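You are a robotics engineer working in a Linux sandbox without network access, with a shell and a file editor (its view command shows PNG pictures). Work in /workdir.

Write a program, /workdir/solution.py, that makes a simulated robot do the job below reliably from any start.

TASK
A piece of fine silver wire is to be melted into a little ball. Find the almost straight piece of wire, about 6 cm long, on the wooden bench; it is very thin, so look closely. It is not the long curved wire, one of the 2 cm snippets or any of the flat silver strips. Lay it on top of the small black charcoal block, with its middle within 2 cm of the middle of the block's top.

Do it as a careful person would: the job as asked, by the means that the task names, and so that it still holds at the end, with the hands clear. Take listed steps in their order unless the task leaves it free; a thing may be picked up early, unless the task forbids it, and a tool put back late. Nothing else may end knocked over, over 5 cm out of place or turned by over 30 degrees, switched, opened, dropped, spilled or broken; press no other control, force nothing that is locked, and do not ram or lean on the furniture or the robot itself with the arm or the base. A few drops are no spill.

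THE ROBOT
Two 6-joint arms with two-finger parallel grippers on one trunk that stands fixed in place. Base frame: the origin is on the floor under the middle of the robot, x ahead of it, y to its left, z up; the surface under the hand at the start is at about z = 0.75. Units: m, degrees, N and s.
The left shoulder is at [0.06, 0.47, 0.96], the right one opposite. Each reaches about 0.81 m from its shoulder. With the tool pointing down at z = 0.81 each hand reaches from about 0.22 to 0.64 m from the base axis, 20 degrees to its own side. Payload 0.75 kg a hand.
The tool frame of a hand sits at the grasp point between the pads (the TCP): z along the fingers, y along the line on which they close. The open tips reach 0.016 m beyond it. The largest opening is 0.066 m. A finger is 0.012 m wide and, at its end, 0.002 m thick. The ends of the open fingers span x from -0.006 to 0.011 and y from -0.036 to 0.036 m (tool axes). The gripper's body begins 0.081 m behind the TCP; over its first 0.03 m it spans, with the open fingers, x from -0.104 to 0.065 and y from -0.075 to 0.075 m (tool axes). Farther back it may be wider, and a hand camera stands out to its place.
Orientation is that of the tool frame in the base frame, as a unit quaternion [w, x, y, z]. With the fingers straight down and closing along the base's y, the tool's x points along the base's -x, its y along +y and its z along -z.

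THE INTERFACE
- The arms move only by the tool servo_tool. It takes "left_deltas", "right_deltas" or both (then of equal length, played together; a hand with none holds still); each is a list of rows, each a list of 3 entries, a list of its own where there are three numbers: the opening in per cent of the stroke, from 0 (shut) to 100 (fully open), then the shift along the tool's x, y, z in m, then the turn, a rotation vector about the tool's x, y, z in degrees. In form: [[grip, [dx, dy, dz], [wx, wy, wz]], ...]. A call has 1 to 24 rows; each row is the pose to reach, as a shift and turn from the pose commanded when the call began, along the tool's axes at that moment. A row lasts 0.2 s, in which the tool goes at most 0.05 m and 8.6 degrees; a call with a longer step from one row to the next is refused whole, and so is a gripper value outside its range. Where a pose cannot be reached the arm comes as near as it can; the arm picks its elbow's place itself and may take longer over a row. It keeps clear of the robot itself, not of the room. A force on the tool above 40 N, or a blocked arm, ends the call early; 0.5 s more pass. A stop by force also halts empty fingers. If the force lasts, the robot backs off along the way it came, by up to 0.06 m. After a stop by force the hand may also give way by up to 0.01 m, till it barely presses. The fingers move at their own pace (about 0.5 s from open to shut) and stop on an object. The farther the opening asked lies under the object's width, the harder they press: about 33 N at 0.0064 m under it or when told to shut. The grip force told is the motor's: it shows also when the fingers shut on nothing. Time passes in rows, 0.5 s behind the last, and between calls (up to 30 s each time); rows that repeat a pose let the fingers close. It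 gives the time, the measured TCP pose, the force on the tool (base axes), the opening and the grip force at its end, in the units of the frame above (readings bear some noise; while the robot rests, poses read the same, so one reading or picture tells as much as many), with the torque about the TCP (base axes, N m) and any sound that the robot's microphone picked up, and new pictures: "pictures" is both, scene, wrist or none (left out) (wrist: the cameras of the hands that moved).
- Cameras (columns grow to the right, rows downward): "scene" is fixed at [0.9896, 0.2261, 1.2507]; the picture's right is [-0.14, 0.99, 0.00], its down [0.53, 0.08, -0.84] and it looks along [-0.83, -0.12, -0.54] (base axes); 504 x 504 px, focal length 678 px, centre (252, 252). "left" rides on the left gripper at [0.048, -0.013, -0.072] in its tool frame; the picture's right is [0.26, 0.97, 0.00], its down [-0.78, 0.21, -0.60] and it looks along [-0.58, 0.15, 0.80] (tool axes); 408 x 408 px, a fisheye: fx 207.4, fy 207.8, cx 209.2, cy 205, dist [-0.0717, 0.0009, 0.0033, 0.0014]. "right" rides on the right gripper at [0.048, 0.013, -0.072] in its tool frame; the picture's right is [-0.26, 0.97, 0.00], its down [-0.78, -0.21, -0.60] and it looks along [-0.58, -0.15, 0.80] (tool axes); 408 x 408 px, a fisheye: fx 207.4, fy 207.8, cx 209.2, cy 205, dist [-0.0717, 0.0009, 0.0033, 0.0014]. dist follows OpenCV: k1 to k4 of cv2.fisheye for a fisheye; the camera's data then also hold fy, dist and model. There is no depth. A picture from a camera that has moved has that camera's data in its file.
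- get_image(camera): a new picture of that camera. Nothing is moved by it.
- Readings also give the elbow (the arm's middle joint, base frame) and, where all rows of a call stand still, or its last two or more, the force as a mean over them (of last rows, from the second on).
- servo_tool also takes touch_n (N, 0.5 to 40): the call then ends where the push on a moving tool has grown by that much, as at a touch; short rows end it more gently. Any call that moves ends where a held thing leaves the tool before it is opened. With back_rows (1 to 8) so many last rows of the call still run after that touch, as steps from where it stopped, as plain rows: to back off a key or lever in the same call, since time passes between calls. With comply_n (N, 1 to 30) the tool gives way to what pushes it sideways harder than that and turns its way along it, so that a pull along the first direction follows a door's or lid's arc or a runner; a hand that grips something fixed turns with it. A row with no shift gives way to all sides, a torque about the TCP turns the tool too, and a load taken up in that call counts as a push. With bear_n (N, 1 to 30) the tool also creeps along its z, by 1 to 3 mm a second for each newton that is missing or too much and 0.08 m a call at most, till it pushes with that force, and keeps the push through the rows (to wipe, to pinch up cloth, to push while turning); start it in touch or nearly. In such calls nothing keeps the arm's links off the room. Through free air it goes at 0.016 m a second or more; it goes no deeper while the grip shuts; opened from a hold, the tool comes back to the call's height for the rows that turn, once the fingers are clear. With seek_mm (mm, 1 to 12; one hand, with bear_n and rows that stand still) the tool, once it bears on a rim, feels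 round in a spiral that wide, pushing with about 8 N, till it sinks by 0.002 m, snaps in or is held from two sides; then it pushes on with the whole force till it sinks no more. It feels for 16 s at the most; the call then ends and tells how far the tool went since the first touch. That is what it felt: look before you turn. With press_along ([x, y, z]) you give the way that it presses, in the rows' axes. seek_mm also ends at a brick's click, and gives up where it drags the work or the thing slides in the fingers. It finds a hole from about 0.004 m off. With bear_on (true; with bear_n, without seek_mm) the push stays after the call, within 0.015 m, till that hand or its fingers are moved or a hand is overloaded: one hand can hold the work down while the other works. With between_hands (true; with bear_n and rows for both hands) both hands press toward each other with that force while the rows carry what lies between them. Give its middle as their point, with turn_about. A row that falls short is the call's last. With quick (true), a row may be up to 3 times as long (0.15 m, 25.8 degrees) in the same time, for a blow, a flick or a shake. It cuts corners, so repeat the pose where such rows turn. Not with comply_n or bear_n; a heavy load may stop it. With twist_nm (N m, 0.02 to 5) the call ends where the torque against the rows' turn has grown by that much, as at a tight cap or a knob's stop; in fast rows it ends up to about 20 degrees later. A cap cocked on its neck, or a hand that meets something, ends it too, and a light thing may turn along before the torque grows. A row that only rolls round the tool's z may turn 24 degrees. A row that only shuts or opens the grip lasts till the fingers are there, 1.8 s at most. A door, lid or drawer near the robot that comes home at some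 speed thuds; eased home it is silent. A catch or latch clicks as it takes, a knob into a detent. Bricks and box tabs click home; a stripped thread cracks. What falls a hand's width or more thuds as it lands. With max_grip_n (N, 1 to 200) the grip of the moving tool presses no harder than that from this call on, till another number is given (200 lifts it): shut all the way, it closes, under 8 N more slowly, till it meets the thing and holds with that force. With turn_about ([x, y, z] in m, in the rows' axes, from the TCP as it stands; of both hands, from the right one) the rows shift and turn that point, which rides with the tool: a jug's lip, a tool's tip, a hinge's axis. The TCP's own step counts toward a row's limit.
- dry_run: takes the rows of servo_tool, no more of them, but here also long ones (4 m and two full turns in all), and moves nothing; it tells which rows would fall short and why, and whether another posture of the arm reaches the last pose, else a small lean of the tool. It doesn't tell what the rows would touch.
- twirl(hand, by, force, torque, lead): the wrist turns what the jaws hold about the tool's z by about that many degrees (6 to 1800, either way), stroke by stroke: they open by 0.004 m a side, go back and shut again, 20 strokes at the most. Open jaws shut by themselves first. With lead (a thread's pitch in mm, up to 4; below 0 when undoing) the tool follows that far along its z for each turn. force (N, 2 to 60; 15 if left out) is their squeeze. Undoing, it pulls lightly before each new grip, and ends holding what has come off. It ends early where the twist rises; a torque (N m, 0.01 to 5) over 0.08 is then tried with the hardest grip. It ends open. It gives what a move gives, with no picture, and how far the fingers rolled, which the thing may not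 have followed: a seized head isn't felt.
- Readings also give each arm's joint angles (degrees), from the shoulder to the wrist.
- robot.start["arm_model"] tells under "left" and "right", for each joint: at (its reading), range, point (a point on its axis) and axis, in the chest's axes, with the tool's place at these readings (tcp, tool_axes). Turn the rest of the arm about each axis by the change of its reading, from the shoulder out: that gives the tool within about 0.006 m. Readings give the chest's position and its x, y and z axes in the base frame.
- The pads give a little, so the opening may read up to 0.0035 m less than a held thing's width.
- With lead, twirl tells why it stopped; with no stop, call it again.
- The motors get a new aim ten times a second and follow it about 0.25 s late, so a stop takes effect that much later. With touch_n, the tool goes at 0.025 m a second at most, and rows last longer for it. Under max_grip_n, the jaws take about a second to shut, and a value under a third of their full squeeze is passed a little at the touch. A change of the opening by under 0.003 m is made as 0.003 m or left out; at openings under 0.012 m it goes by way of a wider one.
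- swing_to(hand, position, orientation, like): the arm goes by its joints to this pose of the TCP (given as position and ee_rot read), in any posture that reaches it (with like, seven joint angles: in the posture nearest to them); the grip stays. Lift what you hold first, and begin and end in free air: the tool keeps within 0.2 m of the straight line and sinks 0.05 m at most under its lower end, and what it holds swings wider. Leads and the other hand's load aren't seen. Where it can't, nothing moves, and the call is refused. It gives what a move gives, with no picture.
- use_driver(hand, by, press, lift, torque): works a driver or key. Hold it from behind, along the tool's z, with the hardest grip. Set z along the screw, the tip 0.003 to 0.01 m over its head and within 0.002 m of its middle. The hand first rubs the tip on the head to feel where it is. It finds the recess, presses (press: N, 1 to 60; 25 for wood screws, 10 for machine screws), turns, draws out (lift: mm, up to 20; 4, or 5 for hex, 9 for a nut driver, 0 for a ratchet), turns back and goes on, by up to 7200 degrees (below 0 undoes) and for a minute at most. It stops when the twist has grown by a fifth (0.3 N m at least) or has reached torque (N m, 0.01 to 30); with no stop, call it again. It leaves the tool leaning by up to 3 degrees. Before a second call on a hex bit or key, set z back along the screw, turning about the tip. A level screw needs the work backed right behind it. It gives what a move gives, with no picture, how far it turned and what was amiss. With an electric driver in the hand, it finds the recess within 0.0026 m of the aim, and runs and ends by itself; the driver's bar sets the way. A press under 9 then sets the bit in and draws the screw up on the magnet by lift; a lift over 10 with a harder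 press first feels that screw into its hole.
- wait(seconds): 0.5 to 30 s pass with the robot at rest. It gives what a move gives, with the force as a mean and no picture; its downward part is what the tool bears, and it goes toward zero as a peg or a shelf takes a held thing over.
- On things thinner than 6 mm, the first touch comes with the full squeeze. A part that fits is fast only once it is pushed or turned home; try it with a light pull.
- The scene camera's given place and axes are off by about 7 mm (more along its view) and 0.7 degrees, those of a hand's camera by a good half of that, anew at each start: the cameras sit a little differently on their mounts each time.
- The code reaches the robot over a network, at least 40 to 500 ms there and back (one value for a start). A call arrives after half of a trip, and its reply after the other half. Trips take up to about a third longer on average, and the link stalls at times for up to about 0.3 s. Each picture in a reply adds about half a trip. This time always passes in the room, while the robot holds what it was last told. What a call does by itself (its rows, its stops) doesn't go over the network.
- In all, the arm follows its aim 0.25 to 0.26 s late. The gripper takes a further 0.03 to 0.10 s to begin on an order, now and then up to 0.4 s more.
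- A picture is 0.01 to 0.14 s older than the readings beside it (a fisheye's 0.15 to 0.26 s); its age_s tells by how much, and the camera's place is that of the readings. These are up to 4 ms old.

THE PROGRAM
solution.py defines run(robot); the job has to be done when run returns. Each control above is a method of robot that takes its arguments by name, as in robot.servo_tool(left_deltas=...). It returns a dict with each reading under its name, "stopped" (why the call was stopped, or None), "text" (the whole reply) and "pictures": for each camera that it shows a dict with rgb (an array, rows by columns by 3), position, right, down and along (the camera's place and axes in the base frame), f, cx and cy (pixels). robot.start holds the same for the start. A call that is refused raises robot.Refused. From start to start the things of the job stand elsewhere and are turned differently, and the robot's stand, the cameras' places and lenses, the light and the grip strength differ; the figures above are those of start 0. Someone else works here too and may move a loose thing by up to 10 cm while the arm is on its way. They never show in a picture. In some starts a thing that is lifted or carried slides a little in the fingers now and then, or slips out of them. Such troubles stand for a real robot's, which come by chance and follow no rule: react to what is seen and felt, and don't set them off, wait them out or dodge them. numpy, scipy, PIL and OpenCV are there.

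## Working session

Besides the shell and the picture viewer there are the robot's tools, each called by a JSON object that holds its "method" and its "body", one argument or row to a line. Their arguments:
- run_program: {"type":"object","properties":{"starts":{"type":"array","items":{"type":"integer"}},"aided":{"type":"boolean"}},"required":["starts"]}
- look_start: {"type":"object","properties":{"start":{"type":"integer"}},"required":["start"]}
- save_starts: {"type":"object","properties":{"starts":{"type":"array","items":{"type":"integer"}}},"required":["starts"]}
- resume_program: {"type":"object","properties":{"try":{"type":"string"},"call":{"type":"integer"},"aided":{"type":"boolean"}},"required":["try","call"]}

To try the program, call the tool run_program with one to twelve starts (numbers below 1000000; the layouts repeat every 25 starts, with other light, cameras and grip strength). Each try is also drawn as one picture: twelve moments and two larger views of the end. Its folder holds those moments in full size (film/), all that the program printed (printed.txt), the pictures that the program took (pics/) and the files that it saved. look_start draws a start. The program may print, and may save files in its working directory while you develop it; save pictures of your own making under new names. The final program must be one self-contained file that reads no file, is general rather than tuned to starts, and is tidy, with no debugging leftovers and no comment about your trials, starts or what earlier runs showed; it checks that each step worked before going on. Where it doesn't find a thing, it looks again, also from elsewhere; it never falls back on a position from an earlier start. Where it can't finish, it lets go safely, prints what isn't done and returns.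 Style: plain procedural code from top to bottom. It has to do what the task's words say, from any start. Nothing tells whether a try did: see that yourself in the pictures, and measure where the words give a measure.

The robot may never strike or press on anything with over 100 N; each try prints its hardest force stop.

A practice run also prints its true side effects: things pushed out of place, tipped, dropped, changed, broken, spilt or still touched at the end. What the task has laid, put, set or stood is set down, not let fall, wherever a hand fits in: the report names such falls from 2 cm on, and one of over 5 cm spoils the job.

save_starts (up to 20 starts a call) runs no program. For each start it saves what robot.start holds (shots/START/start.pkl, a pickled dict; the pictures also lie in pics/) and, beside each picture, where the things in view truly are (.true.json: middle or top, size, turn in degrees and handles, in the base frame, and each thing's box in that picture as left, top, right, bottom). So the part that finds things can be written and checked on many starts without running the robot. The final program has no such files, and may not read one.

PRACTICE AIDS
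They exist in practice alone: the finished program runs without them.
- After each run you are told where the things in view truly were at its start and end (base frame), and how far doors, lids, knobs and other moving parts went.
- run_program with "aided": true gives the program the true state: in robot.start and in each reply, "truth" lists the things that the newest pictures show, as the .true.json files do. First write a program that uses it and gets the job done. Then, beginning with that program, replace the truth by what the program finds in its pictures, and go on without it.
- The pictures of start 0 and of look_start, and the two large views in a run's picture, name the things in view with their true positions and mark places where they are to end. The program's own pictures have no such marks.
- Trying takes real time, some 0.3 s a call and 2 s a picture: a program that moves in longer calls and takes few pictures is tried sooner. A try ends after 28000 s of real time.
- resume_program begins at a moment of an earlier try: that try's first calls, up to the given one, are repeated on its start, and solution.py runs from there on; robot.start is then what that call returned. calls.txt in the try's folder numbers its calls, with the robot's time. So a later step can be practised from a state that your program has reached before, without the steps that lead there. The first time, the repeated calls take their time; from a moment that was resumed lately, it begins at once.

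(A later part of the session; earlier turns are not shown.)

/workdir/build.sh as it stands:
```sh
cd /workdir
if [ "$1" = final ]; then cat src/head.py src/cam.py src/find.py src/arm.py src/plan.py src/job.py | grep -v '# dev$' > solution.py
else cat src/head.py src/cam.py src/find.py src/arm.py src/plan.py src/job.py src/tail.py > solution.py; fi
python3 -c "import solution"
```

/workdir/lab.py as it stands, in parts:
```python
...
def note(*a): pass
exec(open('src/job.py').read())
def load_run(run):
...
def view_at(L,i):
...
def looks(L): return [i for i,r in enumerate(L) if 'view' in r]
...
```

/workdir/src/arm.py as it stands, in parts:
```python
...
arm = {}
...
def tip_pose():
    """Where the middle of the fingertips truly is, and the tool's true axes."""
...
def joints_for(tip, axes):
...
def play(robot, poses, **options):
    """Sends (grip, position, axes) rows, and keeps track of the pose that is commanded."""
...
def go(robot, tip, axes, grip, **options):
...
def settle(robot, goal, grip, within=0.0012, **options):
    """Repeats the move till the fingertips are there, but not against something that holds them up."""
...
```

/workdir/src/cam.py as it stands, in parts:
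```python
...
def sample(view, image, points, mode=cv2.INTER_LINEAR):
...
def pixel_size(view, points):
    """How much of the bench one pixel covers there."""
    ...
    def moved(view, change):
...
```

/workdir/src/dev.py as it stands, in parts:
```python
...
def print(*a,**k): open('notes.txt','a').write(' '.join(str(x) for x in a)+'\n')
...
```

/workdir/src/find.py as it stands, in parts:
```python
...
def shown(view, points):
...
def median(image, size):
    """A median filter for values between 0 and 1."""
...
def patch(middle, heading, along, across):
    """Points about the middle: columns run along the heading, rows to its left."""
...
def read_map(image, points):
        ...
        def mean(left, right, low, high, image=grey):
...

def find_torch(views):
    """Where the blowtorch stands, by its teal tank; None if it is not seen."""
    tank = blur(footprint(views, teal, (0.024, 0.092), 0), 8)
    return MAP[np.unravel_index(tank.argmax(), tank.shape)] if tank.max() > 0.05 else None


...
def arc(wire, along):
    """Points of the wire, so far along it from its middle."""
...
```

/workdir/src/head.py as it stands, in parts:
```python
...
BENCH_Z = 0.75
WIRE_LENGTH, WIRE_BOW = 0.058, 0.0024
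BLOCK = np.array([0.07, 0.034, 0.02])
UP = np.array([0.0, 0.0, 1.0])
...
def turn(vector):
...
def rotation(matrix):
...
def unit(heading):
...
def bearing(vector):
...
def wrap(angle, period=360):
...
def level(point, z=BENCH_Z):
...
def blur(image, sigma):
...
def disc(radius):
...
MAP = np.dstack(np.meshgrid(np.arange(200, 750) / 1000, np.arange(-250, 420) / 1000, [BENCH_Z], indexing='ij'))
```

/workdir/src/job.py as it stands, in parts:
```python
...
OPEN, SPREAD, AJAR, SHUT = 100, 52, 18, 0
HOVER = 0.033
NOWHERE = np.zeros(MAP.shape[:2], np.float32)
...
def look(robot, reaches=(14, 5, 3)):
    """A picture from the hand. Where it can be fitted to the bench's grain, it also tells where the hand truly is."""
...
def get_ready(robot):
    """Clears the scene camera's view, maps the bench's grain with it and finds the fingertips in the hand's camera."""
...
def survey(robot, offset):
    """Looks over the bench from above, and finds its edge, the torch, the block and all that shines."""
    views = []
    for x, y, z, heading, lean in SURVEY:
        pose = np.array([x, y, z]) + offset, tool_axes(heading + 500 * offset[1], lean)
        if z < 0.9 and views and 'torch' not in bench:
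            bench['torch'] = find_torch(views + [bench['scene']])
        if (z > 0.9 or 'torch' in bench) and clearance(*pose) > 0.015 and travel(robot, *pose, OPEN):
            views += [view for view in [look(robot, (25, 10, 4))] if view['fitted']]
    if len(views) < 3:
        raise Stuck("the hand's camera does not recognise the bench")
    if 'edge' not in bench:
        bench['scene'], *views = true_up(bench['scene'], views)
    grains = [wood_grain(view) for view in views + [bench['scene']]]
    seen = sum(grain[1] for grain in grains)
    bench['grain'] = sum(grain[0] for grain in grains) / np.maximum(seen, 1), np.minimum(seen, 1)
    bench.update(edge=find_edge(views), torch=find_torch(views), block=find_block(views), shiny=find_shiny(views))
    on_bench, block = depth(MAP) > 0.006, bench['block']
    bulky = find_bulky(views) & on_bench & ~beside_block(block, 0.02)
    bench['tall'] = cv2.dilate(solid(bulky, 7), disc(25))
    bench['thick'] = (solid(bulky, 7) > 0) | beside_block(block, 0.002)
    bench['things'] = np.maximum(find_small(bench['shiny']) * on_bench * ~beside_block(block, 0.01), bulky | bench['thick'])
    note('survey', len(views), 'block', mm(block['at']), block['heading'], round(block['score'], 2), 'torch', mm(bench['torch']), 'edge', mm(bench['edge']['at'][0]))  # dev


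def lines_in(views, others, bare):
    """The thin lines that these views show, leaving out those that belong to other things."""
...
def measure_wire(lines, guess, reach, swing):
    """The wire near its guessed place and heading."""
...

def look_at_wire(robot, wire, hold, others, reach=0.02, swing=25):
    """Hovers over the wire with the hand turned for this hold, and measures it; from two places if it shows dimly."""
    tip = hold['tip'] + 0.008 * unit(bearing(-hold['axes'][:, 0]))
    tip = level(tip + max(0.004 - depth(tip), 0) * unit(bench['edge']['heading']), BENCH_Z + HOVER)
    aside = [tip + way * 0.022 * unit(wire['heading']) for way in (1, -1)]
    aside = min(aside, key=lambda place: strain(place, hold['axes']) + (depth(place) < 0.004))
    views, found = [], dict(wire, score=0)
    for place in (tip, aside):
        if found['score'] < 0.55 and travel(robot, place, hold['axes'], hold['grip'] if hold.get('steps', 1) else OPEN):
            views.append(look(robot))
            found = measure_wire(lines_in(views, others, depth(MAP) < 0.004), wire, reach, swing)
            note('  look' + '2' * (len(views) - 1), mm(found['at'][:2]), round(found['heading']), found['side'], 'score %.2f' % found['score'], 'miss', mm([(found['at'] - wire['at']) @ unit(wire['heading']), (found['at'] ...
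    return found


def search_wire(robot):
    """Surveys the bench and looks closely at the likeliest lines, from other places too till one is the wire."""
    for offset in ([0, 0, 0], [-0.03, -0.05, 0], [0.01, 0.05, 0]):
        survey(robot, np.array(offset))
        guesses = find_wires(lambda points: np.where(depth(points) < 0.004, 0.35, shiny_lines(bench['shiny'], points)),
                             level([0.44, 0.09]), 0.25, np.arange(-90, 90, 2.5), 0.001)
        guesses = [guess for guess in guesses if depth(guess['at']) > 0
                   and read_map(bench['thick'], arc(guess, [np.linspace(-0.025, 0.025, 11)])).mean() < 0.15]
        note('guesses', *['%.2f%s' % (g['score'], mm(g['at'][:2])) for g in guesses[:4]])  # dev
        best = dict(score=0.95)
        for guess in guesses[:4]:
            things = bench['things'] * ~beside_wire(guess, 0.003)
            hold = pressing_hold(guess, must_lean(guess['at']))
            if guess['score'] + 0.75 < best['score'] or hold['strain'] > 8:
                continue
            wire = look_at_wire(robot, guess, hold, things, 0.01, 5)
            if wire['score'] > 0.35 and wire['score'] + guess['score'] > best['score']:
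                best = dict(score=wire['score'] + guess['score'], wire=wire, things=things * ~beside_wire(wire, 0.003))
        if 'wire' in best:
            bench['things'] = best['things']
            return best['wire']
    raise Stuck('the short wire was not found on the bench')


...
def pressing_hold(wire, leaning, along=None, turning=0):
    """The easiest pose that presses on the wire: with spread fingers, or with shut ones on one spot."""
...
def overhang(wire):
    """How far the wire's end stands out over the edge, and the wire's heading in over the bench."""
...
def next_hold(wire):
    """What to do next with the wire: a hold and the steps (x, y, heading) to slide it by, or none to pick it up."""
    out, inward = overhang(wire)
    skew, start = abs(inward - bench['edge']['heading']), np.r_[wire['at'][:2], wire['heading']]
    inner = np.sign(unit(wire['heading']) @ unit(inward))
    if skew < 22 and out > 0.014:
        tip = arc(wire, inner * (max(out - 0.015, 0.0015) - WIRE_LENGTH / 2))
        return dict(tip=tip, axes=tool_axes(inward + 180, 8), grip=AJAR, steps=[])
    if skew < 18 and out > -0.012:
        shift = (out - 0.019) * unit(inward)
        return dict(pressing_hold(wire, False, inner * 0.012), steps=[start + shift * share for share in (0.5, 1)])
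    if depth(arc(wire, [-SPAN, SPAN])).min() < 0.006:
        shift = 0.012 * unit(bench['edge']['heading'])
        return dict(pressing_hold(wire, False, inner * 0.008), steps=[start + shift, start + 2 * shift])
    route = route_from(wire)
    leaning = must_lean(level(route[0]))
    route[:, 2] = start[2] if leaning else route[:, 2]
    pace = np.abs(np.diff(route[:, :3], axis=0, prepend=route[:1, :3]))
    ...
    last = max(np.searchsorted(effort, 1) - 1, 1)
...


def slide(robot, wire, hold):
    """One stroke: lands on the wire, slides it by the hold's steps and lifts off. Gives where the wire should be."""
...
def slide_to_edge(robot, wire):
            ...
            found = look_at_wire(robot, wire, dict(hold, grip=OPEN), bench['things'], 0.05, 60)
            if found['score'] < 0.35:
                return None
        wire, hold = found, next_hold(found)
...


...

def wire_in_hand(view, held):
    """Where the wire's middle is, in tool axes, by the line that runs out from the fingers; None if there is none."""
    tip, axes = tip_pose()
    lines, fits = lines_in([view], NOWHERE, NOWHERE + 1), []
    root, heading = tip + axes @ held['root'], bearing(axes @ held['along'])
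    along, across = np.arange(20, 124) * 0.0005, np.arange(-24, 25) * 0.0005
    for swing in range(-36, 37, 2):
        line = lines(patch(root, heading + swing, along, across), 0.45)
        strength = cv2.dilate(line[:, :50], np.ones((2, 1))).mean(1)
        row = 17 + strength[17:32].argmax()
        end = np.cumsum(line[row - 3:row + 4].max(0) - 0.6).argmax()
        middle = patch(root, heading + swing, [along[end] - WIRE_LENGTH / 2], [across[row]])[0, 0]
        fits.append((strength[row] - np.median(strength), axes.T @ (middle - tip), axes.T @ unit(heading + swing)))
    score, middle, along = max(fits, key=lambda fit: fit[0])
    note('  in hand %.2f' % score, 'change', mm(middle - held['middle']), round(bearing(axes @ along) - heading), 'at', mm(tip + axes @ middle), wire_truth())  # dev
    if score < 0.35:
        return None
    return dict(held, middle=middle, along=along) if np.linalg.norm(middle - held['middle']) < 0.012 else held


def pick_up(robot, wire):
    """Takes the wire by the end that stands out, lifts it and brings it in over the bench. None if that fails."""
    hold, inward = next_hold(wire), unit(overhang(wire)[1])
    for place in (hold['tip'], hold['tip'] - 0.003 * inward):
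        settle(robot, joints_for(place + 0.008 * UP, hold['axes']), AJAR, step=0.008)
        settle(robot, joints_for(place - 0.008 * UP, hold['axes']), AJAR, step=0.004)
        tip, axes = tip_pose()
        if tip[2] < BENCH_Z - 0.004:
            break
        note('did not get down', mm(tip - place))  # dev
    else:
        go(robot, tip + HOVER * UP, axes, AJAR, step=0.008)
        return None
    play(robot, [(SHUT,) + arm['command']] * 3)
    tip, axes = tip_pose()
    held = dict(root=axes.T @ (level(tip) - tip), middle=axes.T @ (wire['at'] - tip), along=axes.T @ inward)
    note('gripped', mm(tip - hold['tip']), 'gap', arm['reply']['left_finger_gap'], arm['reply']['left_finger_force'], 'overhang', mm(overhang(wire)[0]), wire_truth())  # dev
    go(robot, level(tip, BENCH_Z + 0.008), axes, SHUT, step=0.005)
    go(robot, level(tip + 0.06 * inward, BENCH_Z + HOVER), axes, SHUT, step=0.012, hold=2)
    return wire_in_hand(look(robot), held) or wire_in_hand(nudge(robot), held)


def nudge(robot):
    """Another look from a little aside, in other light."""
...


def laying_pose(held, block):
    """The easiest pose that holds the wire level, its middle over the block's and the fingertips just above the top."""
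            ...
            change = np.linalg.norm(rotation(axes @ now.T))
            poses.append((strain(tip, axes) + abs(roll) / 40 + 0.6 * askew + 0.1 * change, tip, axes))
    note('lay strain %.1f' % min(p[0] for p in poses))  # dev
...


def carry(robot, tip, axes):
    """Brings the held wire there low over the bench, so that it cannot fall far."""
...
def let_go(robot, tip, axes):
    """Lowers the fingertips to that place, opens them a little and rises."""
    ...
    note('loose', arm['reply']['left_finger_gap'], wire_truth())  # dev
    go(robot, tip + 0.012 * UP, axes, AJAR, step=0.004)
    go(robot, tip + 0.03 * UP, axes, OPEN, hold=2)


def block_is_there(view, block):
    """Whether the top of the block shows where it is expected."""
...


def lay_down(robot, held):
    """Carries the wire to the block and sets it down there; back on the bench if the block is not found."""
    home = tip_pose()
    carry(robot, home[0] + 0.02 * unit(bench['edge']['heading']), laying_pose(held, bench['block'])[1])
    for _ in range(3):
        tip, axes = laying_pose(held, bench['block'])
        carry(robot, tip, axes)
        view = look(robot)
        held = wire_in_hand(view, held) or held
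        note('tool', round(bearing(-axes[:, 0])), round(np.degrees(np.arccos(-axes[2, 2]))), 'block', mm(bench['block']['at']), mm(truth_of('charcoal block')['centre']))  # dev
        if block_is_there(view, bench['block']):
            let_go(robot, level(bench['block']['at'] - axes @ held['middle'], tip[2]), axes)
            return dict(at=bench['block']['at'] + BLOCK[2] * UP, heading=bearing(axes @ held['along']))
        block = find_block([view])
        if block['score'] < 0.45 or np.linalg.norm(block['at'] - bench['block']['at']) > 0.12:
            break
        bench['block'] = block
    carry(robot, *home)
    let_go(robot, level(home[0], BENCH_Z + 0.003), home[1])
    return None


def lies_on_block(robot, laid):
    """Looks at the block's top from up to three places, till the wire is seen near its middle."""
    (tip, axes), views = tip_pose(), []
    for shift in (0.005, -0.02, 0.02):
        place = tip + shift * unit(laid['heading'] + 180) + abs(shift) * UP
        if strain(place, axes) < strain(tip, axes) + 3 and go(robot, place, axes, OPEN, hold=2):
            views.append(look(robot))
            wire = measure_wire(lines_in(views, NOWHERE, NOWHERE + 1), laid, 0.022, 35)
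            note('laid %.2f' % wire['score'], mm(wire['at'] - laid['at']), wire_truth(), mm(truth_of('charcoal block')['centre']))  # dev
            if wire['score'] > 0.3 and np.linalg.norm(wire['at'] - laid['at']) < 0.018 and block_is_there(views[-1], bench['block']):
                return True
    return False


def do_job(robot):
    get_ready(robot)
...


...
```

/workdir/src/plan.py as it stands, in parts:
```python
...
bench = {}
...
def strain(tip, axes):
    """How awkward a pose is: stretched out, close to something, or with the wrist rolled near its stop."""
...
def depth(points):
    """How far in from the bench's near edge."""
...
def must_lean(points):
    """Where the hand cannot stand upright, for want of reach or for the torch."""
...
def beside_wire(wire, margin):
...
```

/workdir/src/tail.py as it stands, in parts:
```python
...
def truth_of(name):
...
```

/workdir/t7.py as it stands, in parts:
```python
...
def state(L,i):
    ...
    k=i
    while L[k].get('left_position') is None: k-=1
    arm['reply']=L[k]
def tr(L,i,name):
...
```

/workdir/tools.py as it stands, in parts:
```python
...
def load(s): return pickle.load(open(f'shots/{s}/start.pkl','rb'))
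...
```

View /workdir/t.png

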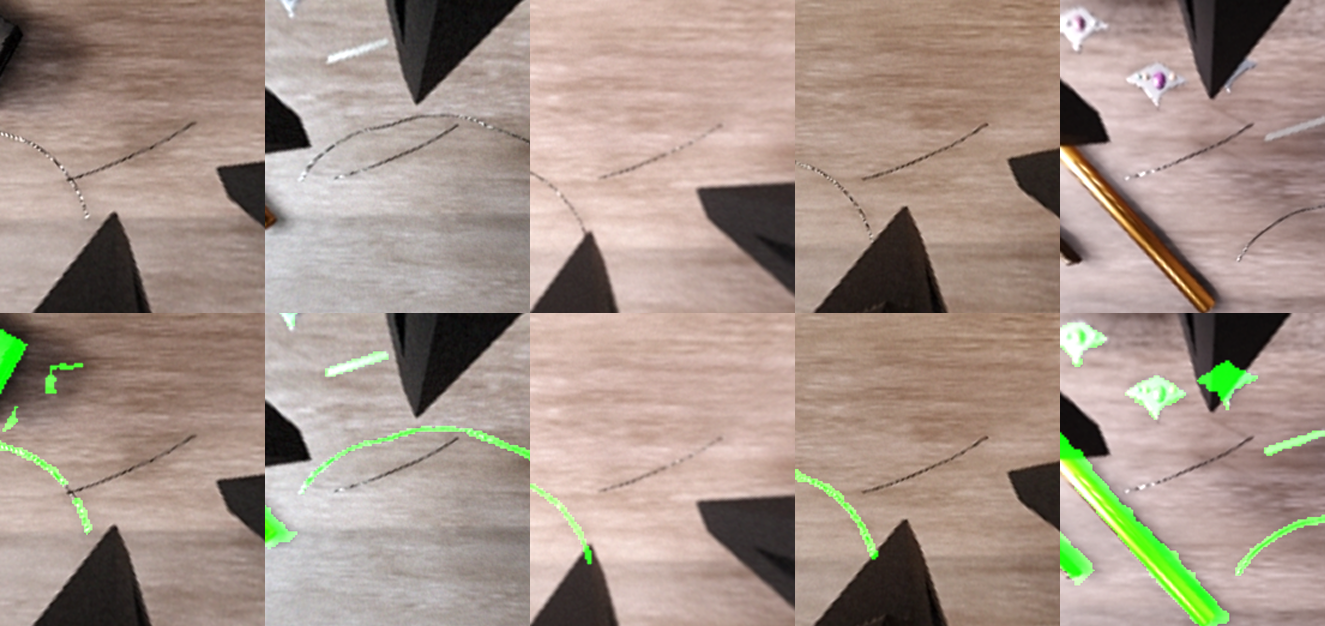

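```bash
cd /workdir; cat src/exp_span.py; grep -v '^  look' runs/044_start32/notes.txt | cut -c1-150 | head -30; python3 t3.py 043_start32:9 044_start32:6 045_start1:3 046_start5:5 | cut -c1-220
```

```text
def real_run(robot):
    global SPREAD,SPAN
    get_ready(robot)
    wire=search_wire(robot)
    home=level([bench['edge']['at'][0]+0.062,wire['at'][1]-0.01])
    for k in range(18):
        SPREAD=(52,64,74)[k%3]; SPAN=SPREAD*0.00033
        hold=pressing_hold(wire,False)
        wire=look_at_wire(robot,wire,hold,bench['things'],0.025,40)
        if wire['score']<0.3: note('GX lost'); return
        d=30*(-1 if wrap(wire['heading']+45,180)>0 else 1)
        hold=pressing_hold(wire,False,turning=d)
        if np.linalg.norm(rotation(hold['axes'] @ tip_pose()[1].T))>0.5: wire=look_at_wire(robot,wire,hold,bench['things']); hold=pressing_hold(wire,False,turning=d)
        m=home-wire['at']; m*=min(1,0.015/np.linalg.norm(m))
        hold['steps']=[np.r_[(wire['at']+m*s)[:2],wire['heading']+d*s] for s in (.25,.5,.75,1)]
        t0=truth_of('short silver wire'); w0=wire
        wire=slide(robot,wire,hold); t1=truth_of('short silver wire')
        H=lambda t:t['yaw']+(23.5 if t['tilt']<90 else -23.5)
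        note('GX',SPREAD,d,'%.2f'%(wrap(H(t1)-H(t0),180)/(wire['heading']-w0['heading']+1e-6)),'flip' if (t0['tilt']<90)!=(t1['tilt']<90) else '',mm(np.linalg.norm((np.array(t1['centre'])-t0['centre']-wire['at']+w0['at'])[:2])))
tips [ 4.2  0.8 13.8] 0.3
survey 8 block [491, 154, 750] 20 0.56 torch [574, 28, 750] edge 244
guesses 0.83[331, 196] 0.46[666, 3] 0.45[473, 317] 0.45[517, -60]
survey 8 block [491, 155, 750] 25 0.52 torch [576, 29, 750] edge 244
guesses 0.80[330, 198] 0.49[476, 318] 0.48[405, 290] 0.44[367, -19]
stroke grip 52 tool 24 lean 0 r 0.389 land True [-2, 0, 2] to [317, 190] -37 n 4
GX 52 30 0.27  10
stroke grip 64 tool 31 lean 0 r 0.388 land True [3, -1, 2] to [312, 189] -29 n 4
GX 64 30 0.68  4
stroke grip 74 tool 51 lean 1 r 0.380 land True [-1, 1, 2] to [306, 186] -69 n 4
GX 74 -30 0.77  2
stroke grip 52 tool 28 lean 0 r 0.376 land True [-2, 0, 2] to [306, 186] -32 n 4
GX 52 30 0.10  6
stroke grip 64 tool 31 lean 0 r 0.375 land True [-2, -2, 1] to [306, 186] -29 n 4
GX 64 30 0.13  9
stroke grip 74 tool 36 lean 1 r 0.378 land True [3, 0, 2] to [306, 186] -24 n 4
GX 74 30 0.62  5
stroke grip 52 tool 54 lean 1 r 0.379 land True [2, 0, 2] to [306, 186] -66 n 4
GX 52 -30 -0.47 flip 9
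stroke grip 64 tool 69 lean 0 r 0.376 land True [-1, 0, 2] to [306, 186] -51 n 4
GX 64 -30 0.30  4
stroke grip 74 tool 59 lean 1 r 0.381 land True [3, -2, 2] to [306, 186] -62 n 4
GX 74 -30 0.13  6
stroke grip 52 tool 55 lean 0 r 0.376 land True [0, 0, 2] to [306, 186] -65 n 4
GX 52 -30 0.17  10
stroke grip 64 tool 50 lean 0 r 0.380 land True [3, 0, 2] to [306, 186] -70 n 4
GX 64 -30 0.23  11
stroke grip 74 tool 42 lean 0 r 0.378 land True [1, 1, 1] to [306, 186] -18 n 4
GX 74 30 -1.10  1934
GX lost
start32 51 -0.4° h-65 w-66 | 0.4° h-64 w-66 | 0.3° h-64 w-66 | 0.3° h-66 w-66 | 0.2° h-58 w-65 | 0.3° h-42 w-64 | -0.1° h-36 w-67 | -0.3° h-36 w-67
start32 72 -0.1° h-67 w-67 | -0.1° h-67 w-67 | 0.1° h-57 w-65 | -0.3° h-46 w-64~ | -0.2° h-37 w-81~ | -0.1° h-31 w-71* | -0.1° h-31 w-71*
start32 89 -0.7° h-71 w-71* | 0.7° h-71 w-71* | 0.7° h-71 w-71* | 0.5° h-70 w-72* | 0.4° h-65 w-71* | 0.5° h-60 w-69* | 0.2° h-47 w-57* | 0.5° h-46 w-57*
start32 106 -0.4° h-57 w-57* | -0.6° h-57 w-57* | 0.5° h-57 w-57* | 0.7° h-57 w-57* | 0.4° h-51 w-54* | 0.2° h-40 w-50* | -0.2° h-36 w-49* | -0.1° h-26 w-42* | -0.2° h-26 w-42*
start32 119 -0.5° h-44 w-42* | 0.6° h-43 w-42* | 0.6° h-43 w-42* | 0.1° h-32 w-40* | -0.5° h-22 w-36* | 0.2° h-11 w-36* | -0.2° h-7 w-34* | -0.2° h-7 w-34*
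start32 138 -0.6° h-34 w-34* | -0.5° h-35 w-34* | -0.4° h-35 w-34* | -0.4° h-35 w-34* | 0.4° h-24 w-33* | 0.4° h-11 w-33* | 0.0° h-4 w-32* | -0.1° h-1 w-31* | -0.3° h-1 w-31*
start32 159 -0.2° h-32 w-31* | 0.5° h-32 w-31* | 0.5° h-32 w-31* | 0.6° h-15 w-29* | -0.0° h-4 w-19* | 0.2° h0 w-15* | 0.2° h0 w-15* | 0.3° h0 w-15*
start32 176 -0.6° h-14 w-15* | -0.6° h-14 w-15* | -0.4° h-14 w-15* | 0.7° h-14 w-15* | 0.7° h-14 w-15* | 0.9° h-14 w-15* | 0.6° h-14 w-15* | 0.0° h-8 w-10* | -0.2° h0 w-10* | -0.0° h0 w-18~
start32 258 0.3° h16 w16 | -0.6° h15 w16 | -0.6° h15 w16 | -0.5° h15 w15 | -0.4° h15 w15 | 0.1° h14 w16 | -0.1° h13 w15 | -0.0° h13 w15
start32 104 -0.7° h-65 w-66 | 0.1° h-66 w-66 | 0.3° h-66 w-66 | 0.5° h-58 w-63 | 0.5° h-52 w-62 | 0.2° h-43 w-58 | -0.3° h-36 w-58 | 0.1° h-36 w-58
start32 152 -1.0° h-61 w-61 | -0.4° h-61 w-61 | 0.1° h-61 w-61 | 0.2° h-55 w-61 | 0.3° h-47 w-60 | 0.2° h-39 w-59 | 0.2° h-32 w-58 | 0.4° h-32 w-58
start32 194 -0.2° h-35 w-35 | -0.7° h-35 w-35 | -0.6° h-35 w-35 | 0.7° h-42 w-36 | 0.5° h-50 w-35 | 0.5° h-57 w-21* | 0.6° h-65 w-21* | 0.9° h-65 w-21*
start32 244 -0.8° h-34 w-34* | -0.1° h-35 w-34* | -0.3° h-34 w-34* | 0.2° h-35 w-34* | 0.5° h-35 w-34* | 0.3° h-42 w-35* | 0.2° h-49 w-37* | 0.2° h-58 w-38* | 0.2° h-64 w-39* | 0.4° h-64 w-39*
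start1 58 0.5° h-67 w-66 | 0.5° h-67 w-66 | 0.3° h-59 w-63 | 0.3° h-53 w-60 | 0.7° h-37 w-51 | 0.6° h-29 w-45 | 0.7° h-29 w-45
start1 75 0.5° h-47 w-45 | 0.5° h-47 w-45 | -1.2° h-36 w-36 | -0.5° h-29 w-30 | -0.3° h-15 w-15 | -0.2° h-8 w-9 | -0.2° h-8 w-9
start1 87 0.5° h-10 w-9 | 0.5° h-10 w-9 | -0.3° h0 w0 | -0.4° h0 w-1 | -0.2° h0 w-1 | -0.4° h0 w-1
start5 56 -0.3° h-64 w-66 | -0.3° h-64 w-66 | 0.1° h-66 w-68 | -0.3° h-67 w-69 | -0.4° h-67 w-69 | 0.0° h-67 w-69 | 0.0° h-67 w-69
start5 73 -0.1° h-70 w-69 | 0.2° h-70 w-69 | 0.1° h-67 w-67 | -0.0° h-67 w-67 | -0.0° h-66 w-67 | -0.1° h-67 w-68 | -0.1° h-67 w-68
start5 86 -0.2° h-68 w-68 | -0.1° h-68 w-68 | 0.0° h-66 w-67 | 0.2° h-62 w-62 | -0.1° h-52 w-53 | -0.1° h-40 w-46 | -0.1° h-40 w-46
start5 98 0.2° h-45 w-46 | 0.2° h-45 w-46 | 0.0° h-33 w-35 | -0.1° h-27 w-32 | -0.5° h-21 w-26 | -0.2° h-8 w-20 | -0.2° h-8 w-20
start5 112 -0.0° h-21 w-20 | -0.0° h-21 w-20 | -0.4° h-5 w-5 | -0.2° h0 w0 | -0.2° h0 w0 | 0.0° h0 w0 | 0.0° h0 w0
```

```bash
cd /workdir; python3 - <<'E'
import re
def sub(f,a,b):
    s=open(f).read(); assert s.count(a)==1,(f,a,s.count(a)); open(f,'w').write(s.replace(a,b))
J='src/job.py'
# block texture
sub('src/find.py','''def find_torch(views):''','''def top_of(block, margin=0):
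    """A millimetre patch on the block's top."""
    along, across = (np.arange(-half - margin, half + margin + 1) / 1000 for half in (31, 13))
    return patch(block['at'] + BLOCK[2] * UP, block['heading'], along, across)


def mottling(view, points):
    return blur(sample(view, view['colour'][..., 0], points), 1.2)


def recognise_block(view, block):
    """The block with its place corrected, if its mottled top shows within 8 mm of where it stood; else None."""
    points = top_of(block, 8)
    light, seen, best = mottling(view, points), shown(view, points), (0, None)
    for i, j in np.ndindex(17, 17):
        box = np.s_[i:i + 27, j:j + 63]
        if seen[box].mean() > 0.3:
            best = max(best, (np.corrcoef(light[box][seen[box]], block['top'][seen[box]])[0, 1], (i + 13, j + 31)))
    note('  block seen %.2f' % best[0], best[1] and mm(level(points[best[1]]) - block['at']))  # dev
    return dict(block, at=level(points[best[1]])) if best[0] > 0.65 else None


def find_torch(views):''')
sub(J,'''    on_bench, block = depth(MAP) > 0.006, bench['block']
''','''    on_bench, block = depth(MAP) > 0.006, bench['block']
    block['top'] = sum(mottling(view, top_of(block)) / pixel_size(view, block['at']) ** 2
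                       for view in views + [bench['scene']] if shown(view, top_of(block)).all())
''')
sub(J,'''def look_at_wire(robot, wire, hold, others, reach=0.02, swing=25):''','''def look_at_wire(robot, wire, hold, others, reach=0.02, swing=25, sure=0.55):''')
sub(J,'''if found['score'] < 0.55 and travel''','''if found['score'] < sure and travel''')
sub(J,'''        best = dict(score=0.95)''','''        best = dict(score=1.05)''')
sub(J,'''            wire = look_at_wire(robot, guess, hold, things, 0.01, 5)
            if wire['score'] > 0.35 and''','''            wire = look_at_wire(robot, guess, hold, things, 0.01, 5, 0.75)
            if wire['score'] > 0.55 and''')
sub(J,'''            bench['things'] = best['things']
''','''            touched = (best['things'] > 0.7) & beside_wire(best['wire'], 0.004)
            bench.update(things=best['things'], touched=cv2.dilate(touched.astype(np.uint8), disc(4)))
''')
sub(J,'''    if skew < 18 and out > -0.012:''','''    along = np.linspace(-WIRE_LENGTH / 2, WIRE_LENGTH / 2, 30)
    touching = along[read_map(bench['touched'], arc(wire, [along]))[0] > 0.5]
    if len(touching):  # pressed onto another wire, it would flick that away: first draw it off by its free end
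        way = -1 if touching.mean() > 0 else 1
        shift = way * min((way * touching).max() + WIRE_LENGTH / 2 + 0.008, 0.03) * unit(wire['heading'])
        hold = pressing_hold(wire, must_lean(arc(wire, way * 0.02) + shift), way * 0.02)
        return dict(hold, steps=[start + shift * share for share in (0.5, 1)])
    bench['touched'] = NOWHERE
    if skew < 18 and out > -0.012:''')
sub(J,'''            if found['score'] < 0.35:
                return None''','''            if found['score'] < 0.45:
                return None''')
s=open(J).read()
a=s.index('def wire_in_hand'); b=s.index('def nudge')
s=s[:a]+'''def wire_in_hand(view, held):
    """Where the wire's middle is, in tool axes, by the arc that runs out from the fingers; None if there is none."""
    tip, axes = tip_pose()
    lines, fits = lines_in([view], NOWHERE, NOWHERE + 1), []
    root, heading = tip + axes @ held['root'], bearing(axes @ held['along'])
    along, across = np.arange(-40, 132) * 0.0005, np.arange(-24, 25) * 0.0005
    curve = 4 * WIRE_BOW / WIRE_LENGTH ** 2 * along * (along - 0.05)
    for swing in range(-36, 37, 2):
        for bow in (-1, 0, 1):
            points = patch(root, heading + swing, along, across) + bow * curve[:, None] * unit(heading + swing + 90)
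            line = lines(points[:, 60:], 0.45)
            strength = line[:, :70].mean(1)
            row = 17 + strength[17:32].argmax()
            end = 60 + np.cumsum(line[row - 2:row + 3].max(0) - 0.55).argmax()
            middle = points[row, end - round(WIRE_LENGTH / 0.001)]
            fits.append((strength[row] - np.median(strength), axes.T @ (middle - tip), axes.T @ unit(heading + swing)))
    score, middle, along = max(fits, key=lambda fit: fit[0])
    note('  in hand %.2f' % score, 'change', mm(middle - held['middle']), round(bearing(axes @ along) - heading), 'at', mm(tip + axes @ middle), wire_truth())  # dev
    if score < 0.35:
        return None
    return dict(held, middle=middle, along=along) if np.linalg.norm(middle - held['middle']) < 0.015 else held


def pinch(robot):
    """Shuts the fingers lightly, since a full squeeze can shoot out so thin a wire; anew if they stop short of it."""
    for limit in (6, 6, 6, 6, 200):
        if arm['grip'] == SHUT:
            play(robot, [(AJAR,) + arm['command']] * 2)
        play(robot, [(SHUT,) + arm['command']] * 2, max_grip_n=limit)
        note('pinch', arm['reply']['left_finger_gap'], arm['reply']['left_finger_force'], wire_truth())  # dev
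        if arm['reply']['left_finger_force'] > 1.2:
            return


def pick_up(robot, wire):
    """Takes the wire by the end that stands out, lifts it and brings it in over the bench. None if that fails."""
    hold, inward = next_hold(wire), unit(overhang(wire)[1])
    for place in (hold['tip'], hold['tip'] - 0.003 * inward):
        settle(robot, joints_for(place + 0.008 * UP, hold['axes']), AJAR, step=0.008)
        settle(robot, joints_for(place - 0.009 * UP, hold['axes']), AJAR, step=0.004)
        tip, axes = tip_pose()
        if tip[2] < BENCH_Z - 0.005:
            break
        note('did not get down', mm(tip - place))  # dev
    else:
        go(robot, tip + HOVER * UP, axes, AJAR, step=0.008)
        return None
    pinch(robot)
    tip, axes = tip_pose()
    held = dict(root=axes.T @ (level(tip) - tip), middle=axes.T @ (wire['at'] - tip), along=axes.T @ inward)
    note('gripped', mm(tip - hold['tip']), 'overhang', mm(overhang(wire)[0]))  # dev
    go(robot, level(tip, BENCH_Z + 0.008), axes, SHUT, step=0.005)
    go(robot, level(tip + 0.06 * inward, BENCH_Z + HOVER), axes, SHUT, step=0.012, hold=2)
    held = wire_in_hand(look(robot), held) or wire_in_hand(nudge(robot), held)
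    if not held:
        let_go(robot, level(tip + 0.06 * inward, BENCH_Z + 0.003), axes)
    return held


'''+s[b:]
a=s.index('def block_is_there'); b=s.index('def do_job')
s=s[:a]+'''def lay_down(robot, held):
    """Carries the wire to the block and sets it down there; back on the bench if the block has been moved."""
    home, (tip, axes) = tip_pose(), laying_pose(held, bench['block'])
    carry(robot, home[0] + 0.02 * unit(bench['edge']['heading']), axes)
    carry(robot, tip, axes)
    view = look(robot)
    held = wire_in_hand(view, held) or held
    block = recognise_block(view, bench['block']) or recognise_block(nudge(robot), bench['block'])
    note('tool', round(bearing(-axes[:, 0])), round(np.degrees(np.arccos(-axes[2, 2]))), 'block', mm(bench['block']['at']), mm(truth_of('charcoal block')['centre']))  # dev
    if not block:
        carry(robot, *home)
        let_go(robot, level(home[0], BENCH_Z + 0.003), home[1])
        return None
    bench['block'], tip = block, level(block['at'] - axes @ held['middle'], tip[2])
    carry(robot, tip, axes)
    let_go(robot, tip, axes)
    return dict(at=block['at'] + BLOCK[2] * UP, heading=bearing(axes @ held['along']))


def lies_on_block(robot, laid):
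    """Looks at the block's top from up to three places, till the wire is seen near its middle."""
    (tip, axes), views = tip_pose(), []
    for shift in (0.005, -0.02, 0.02):
        place = tip + shift * unit(laid['heading'] + 180) + abs(shift) * UP
        if strain(place, axes) < strain(tip, axes) + 3 and go(robot, place, axes, OPEN, hold=2):
            views.append(look(robot))
            wire = measure_wire(lines_in(views, NOWHERE, NOWHERE + 1), laid, 0.022, 35)
            note('laid %.2f' % wire['score'], mm(wire['at'] - laid['at']), wire_truth(), mm(truth_of('charcoal block')['centre']))  # dev
            block = recognise_block(views[-1], bench['block'])
            if block and wire['score'] > 0.3 and np.linalg.norm((wire['at'] - block['at'])[:2]) < 0.018:
                return True
    return False


'''+s[b:]
open(J,'w').write(s)
sub(J,"poses.append((strain(tip, axes) + abs(roll)","poses.append((strain(tip + 0.015 * UP, axes) + abs(roll)")
sub(J,"    go(robot, tip + 0.012 * UP, axes, AJAR, step=0.004)\n","    go(robot, tip + 0.012 * UP, axes, AJAR, step=0.004, max_grip_n=200)\n")
E
cat > t10.py <<'E'
exec(open('t7.py').read().split("if __name__")[0])
def mm(v): return np.round(np.array(v)*1000).astype(int).tolist()
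def wire_truth(): return ''
def note(*a): global NOTE; NOTE=a
for run in ['045_start1','045_start2','045_start13','045_start14','046_start4','046_start5','046_start12','046_start6','046_start10']:
    L=load_run(run); ks=[i for i in looks(L) if L[i]['pose'][2]<0.002]
    g=[i for i,r in enumerate(L) if r.get('left_finger_gap',1)==0 and L[i-1].get('left_finger_gap',0)>0.011 and L[i-1]['left_finger_gap']<0.013][0]
    state(L,max(i for i in looks(L) if i<g)); arm['reply']=L[g]; tip,axes=tip_pose()
    v=view_at(L,max(i for i in looks(L) if i<g)); w0=tr(L,g-1,'short silver wire'); h=w0['yaw']+(23.5 if w0['tilt']<90 else -23.5); h=wrap(h,180)
    w=measure_wire(lines_in([v],NOWHERE,depth(MAP)<0.004),dict(at=level(w0['centre']),heading=h),0.02,10); off=w['at']-level(w0['centre'])
    held=dict(root=axes.T@(level(tip)-tip),middle=axes.T@(w['at']-tip),along=axes.T@unit(w['heading']))
    out=[]
    for i in [k for k in ks if k>g][:2]:
        state(L,i); t=time.time(); r=wire_in_hand(view_at(L,i),held); tip,axes=tip_pose()
        T=np.array(tr(L,i,'short silver wire')['centre'])+off
        out.append((NOTE[0],NOTE[2],NOTE[3],r and mm(axes.T@(tip+axes@r['middle']-T)),'prior',mm(axes.T@(tip+axes@held['middle']-T))))
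    print(run,out,'%.1f'%(time.time()-t))
E
python3 t10.py
```

```text
045_start1 [('  in hand 0.78', [2, 1, -1], 6, [3, 2, 10], 'prior', [1, 1, 10]), ('  in hand 0.69', [2, 1, 0], 4, [-1, 3, 11], 'prior', [-2, 2, 11])] 0.3
045_start2 [('  in hand 0.64', [3, -3, 0], 6, [2, -1, 1], 'prior', [-1, 2, 1]), ('  in hand 0.44', [0, -5, 1], 4, [-3, 2, 2], 'prior', [-2, 7, 1])] 0.3
045_start13 [('  in hand 0.87', [1, 1, 0], 4, [1, 0, 2], 'prior', [0, 0, 2]), ('  in hand 0.64', [-2, 0, 1], 6, [-2, 0, 3], 'prior', [0, 0, 2])] 0.2
045_start14 [('  in hand 0.82', [0, -2, 0], 8, [0, 0, 3], 'prior', [0, 3, 3]), ('  in hand 0.68', [-3, -3, 1], 6, [-2, 0, 4], 'prior', [1, 3, 3])] 0.2
046_start4 [('  in hand 0.75', [0, 1, 0], 4, [1, 2, 8], 'prior', [1, 1, 8]), ('  in hand 0.73', [2, -2, 0], 8, [1, 6, 2], 'prior', [-1, 8, 3])] 0.2
046_start5 [('  in hand 0.76', [2, 0, 0], 4, [1, 0, 4], 'prior', [0, 0, 4]), ('  in hand 0.65', [-4, -1, 1], 6, [-1, -1, 1], 'prior', [3, -1, 0])] 0.2
046_start12 [('  in hand 0.78', [0, 2, 0], 4, [2, 0, 7], 'prior', [2, -1, 6]), ('  in hand 0.59', [0, 0, 0], 6, [6, 1, 6], 'prior', [6, 1, 6])] 0.2
046_start6 [('  in hand 0.08', [-73, -4, 10], -28, None, 'prior', [-330, 78, -753]), ('  in hand 0.06', [-75, 11, 10], 36, None, 'prior', [-348, -3, -748])] 0.2
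046_start10 [('  in hand 0.10', [-40, -9, 6], -36, None, 'prior', [82, -926, -814]), ('  in hand 0.14', [-39, 9, 6], 24, None, 'prior', [337, -816, -869])] 0.2
```

```bash
cd /workdir; python3 - <<'E'
s=open('src/job.py').read(); s=s.replace("    bench['touched'] = NOWHERE\n",""); open('src/job.py','w').write(s)
import pickle
print(pickle.load(open('runs/044_start32/log.pkl','rb'))[0]['left_position'])
E
cat > src/exp_tilt.py <<'E'

def experiment(robot):
    global PRESS
    get_ready(robot)
    wire=search_wire(robot)
    home=level([bench['edge']['at'][0]+0.066,wire['at'][1]-0.01])
    V=[(0,6),(1.5,6),(-1.5,6),(0,14),(0,2),(3,6),(-3,6),(0,6),(1.5,6),(-1.5,6),(0,14),(0,2),(0,22),(0,22)]
    for k,(tilt,PRESS) in enumerate(V):
        hold=pressing_hold(wire,False)
        wire=look_at_wire(robot,wire,hold,bench['things'],0.025,40)
        if wire['score']<0.3: note('GX lost'); return
        d=18*(-1 if wrap(wire['heading']+45,180)>0 else 1)
        hold=pressing_hold(wire,False,turning=d)
        if np.linalg.norm(rotation(hold['axes'] @ tip_pose()[1].T))>0.5: wire=look_at_wire(robot,wire,hold,bench['things']); hold=pressing_hold(wire,False,turning=d)
        hold['axes']=hold['axes']@turn([np.radians(tilt),0,0])
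        m=home-wire['at']; m*=min(1,0.006/np.linalg.norm(m))
        hold['steps']=[np.r_[(wire['at']+m*s)[:2],wire['heading']+d*s] for s in (.33,.66,1)]
        t0=truth_of('short silver wire'); w0=wire
        wire=slide(robot,wire,hold); t1=truth_of('short silver wire')
        H=lambda t:t['yaw']+(23.5 if t['tilt']<90 else -23.5)
        e=(np.array(t1['centre'])-t0['centre']-wire['at']+w0['at'])
        note('GX tilt',tilt,'press',PRESS,'turn',d,'%.2f'%(wrap(H(t1)-H(t0),180)/(wire['heading']-w0['heading']+1e-6)),'flip' if (t0['tilt']<90)!=(t1['tilt']<90) else '','err tool xy',mm(hold['axes'].T@e)[:2])
job_run=real_run
def real_run(robot):
    (experiment if np.allclose(robot.start['left_position'][:2],SIG,atol=0.002) else job_run)(robot)
E
```

```text
[0.3694, 0.4288, 1.0034]
```

```bash
cd /workdir; sh build.sh; (echo; echo "SIG=[0.3694,0.4288]"; cat src/exp_tilt.py) >> solution.py; python3 -c "import solution"
```

```text
(no output)
```

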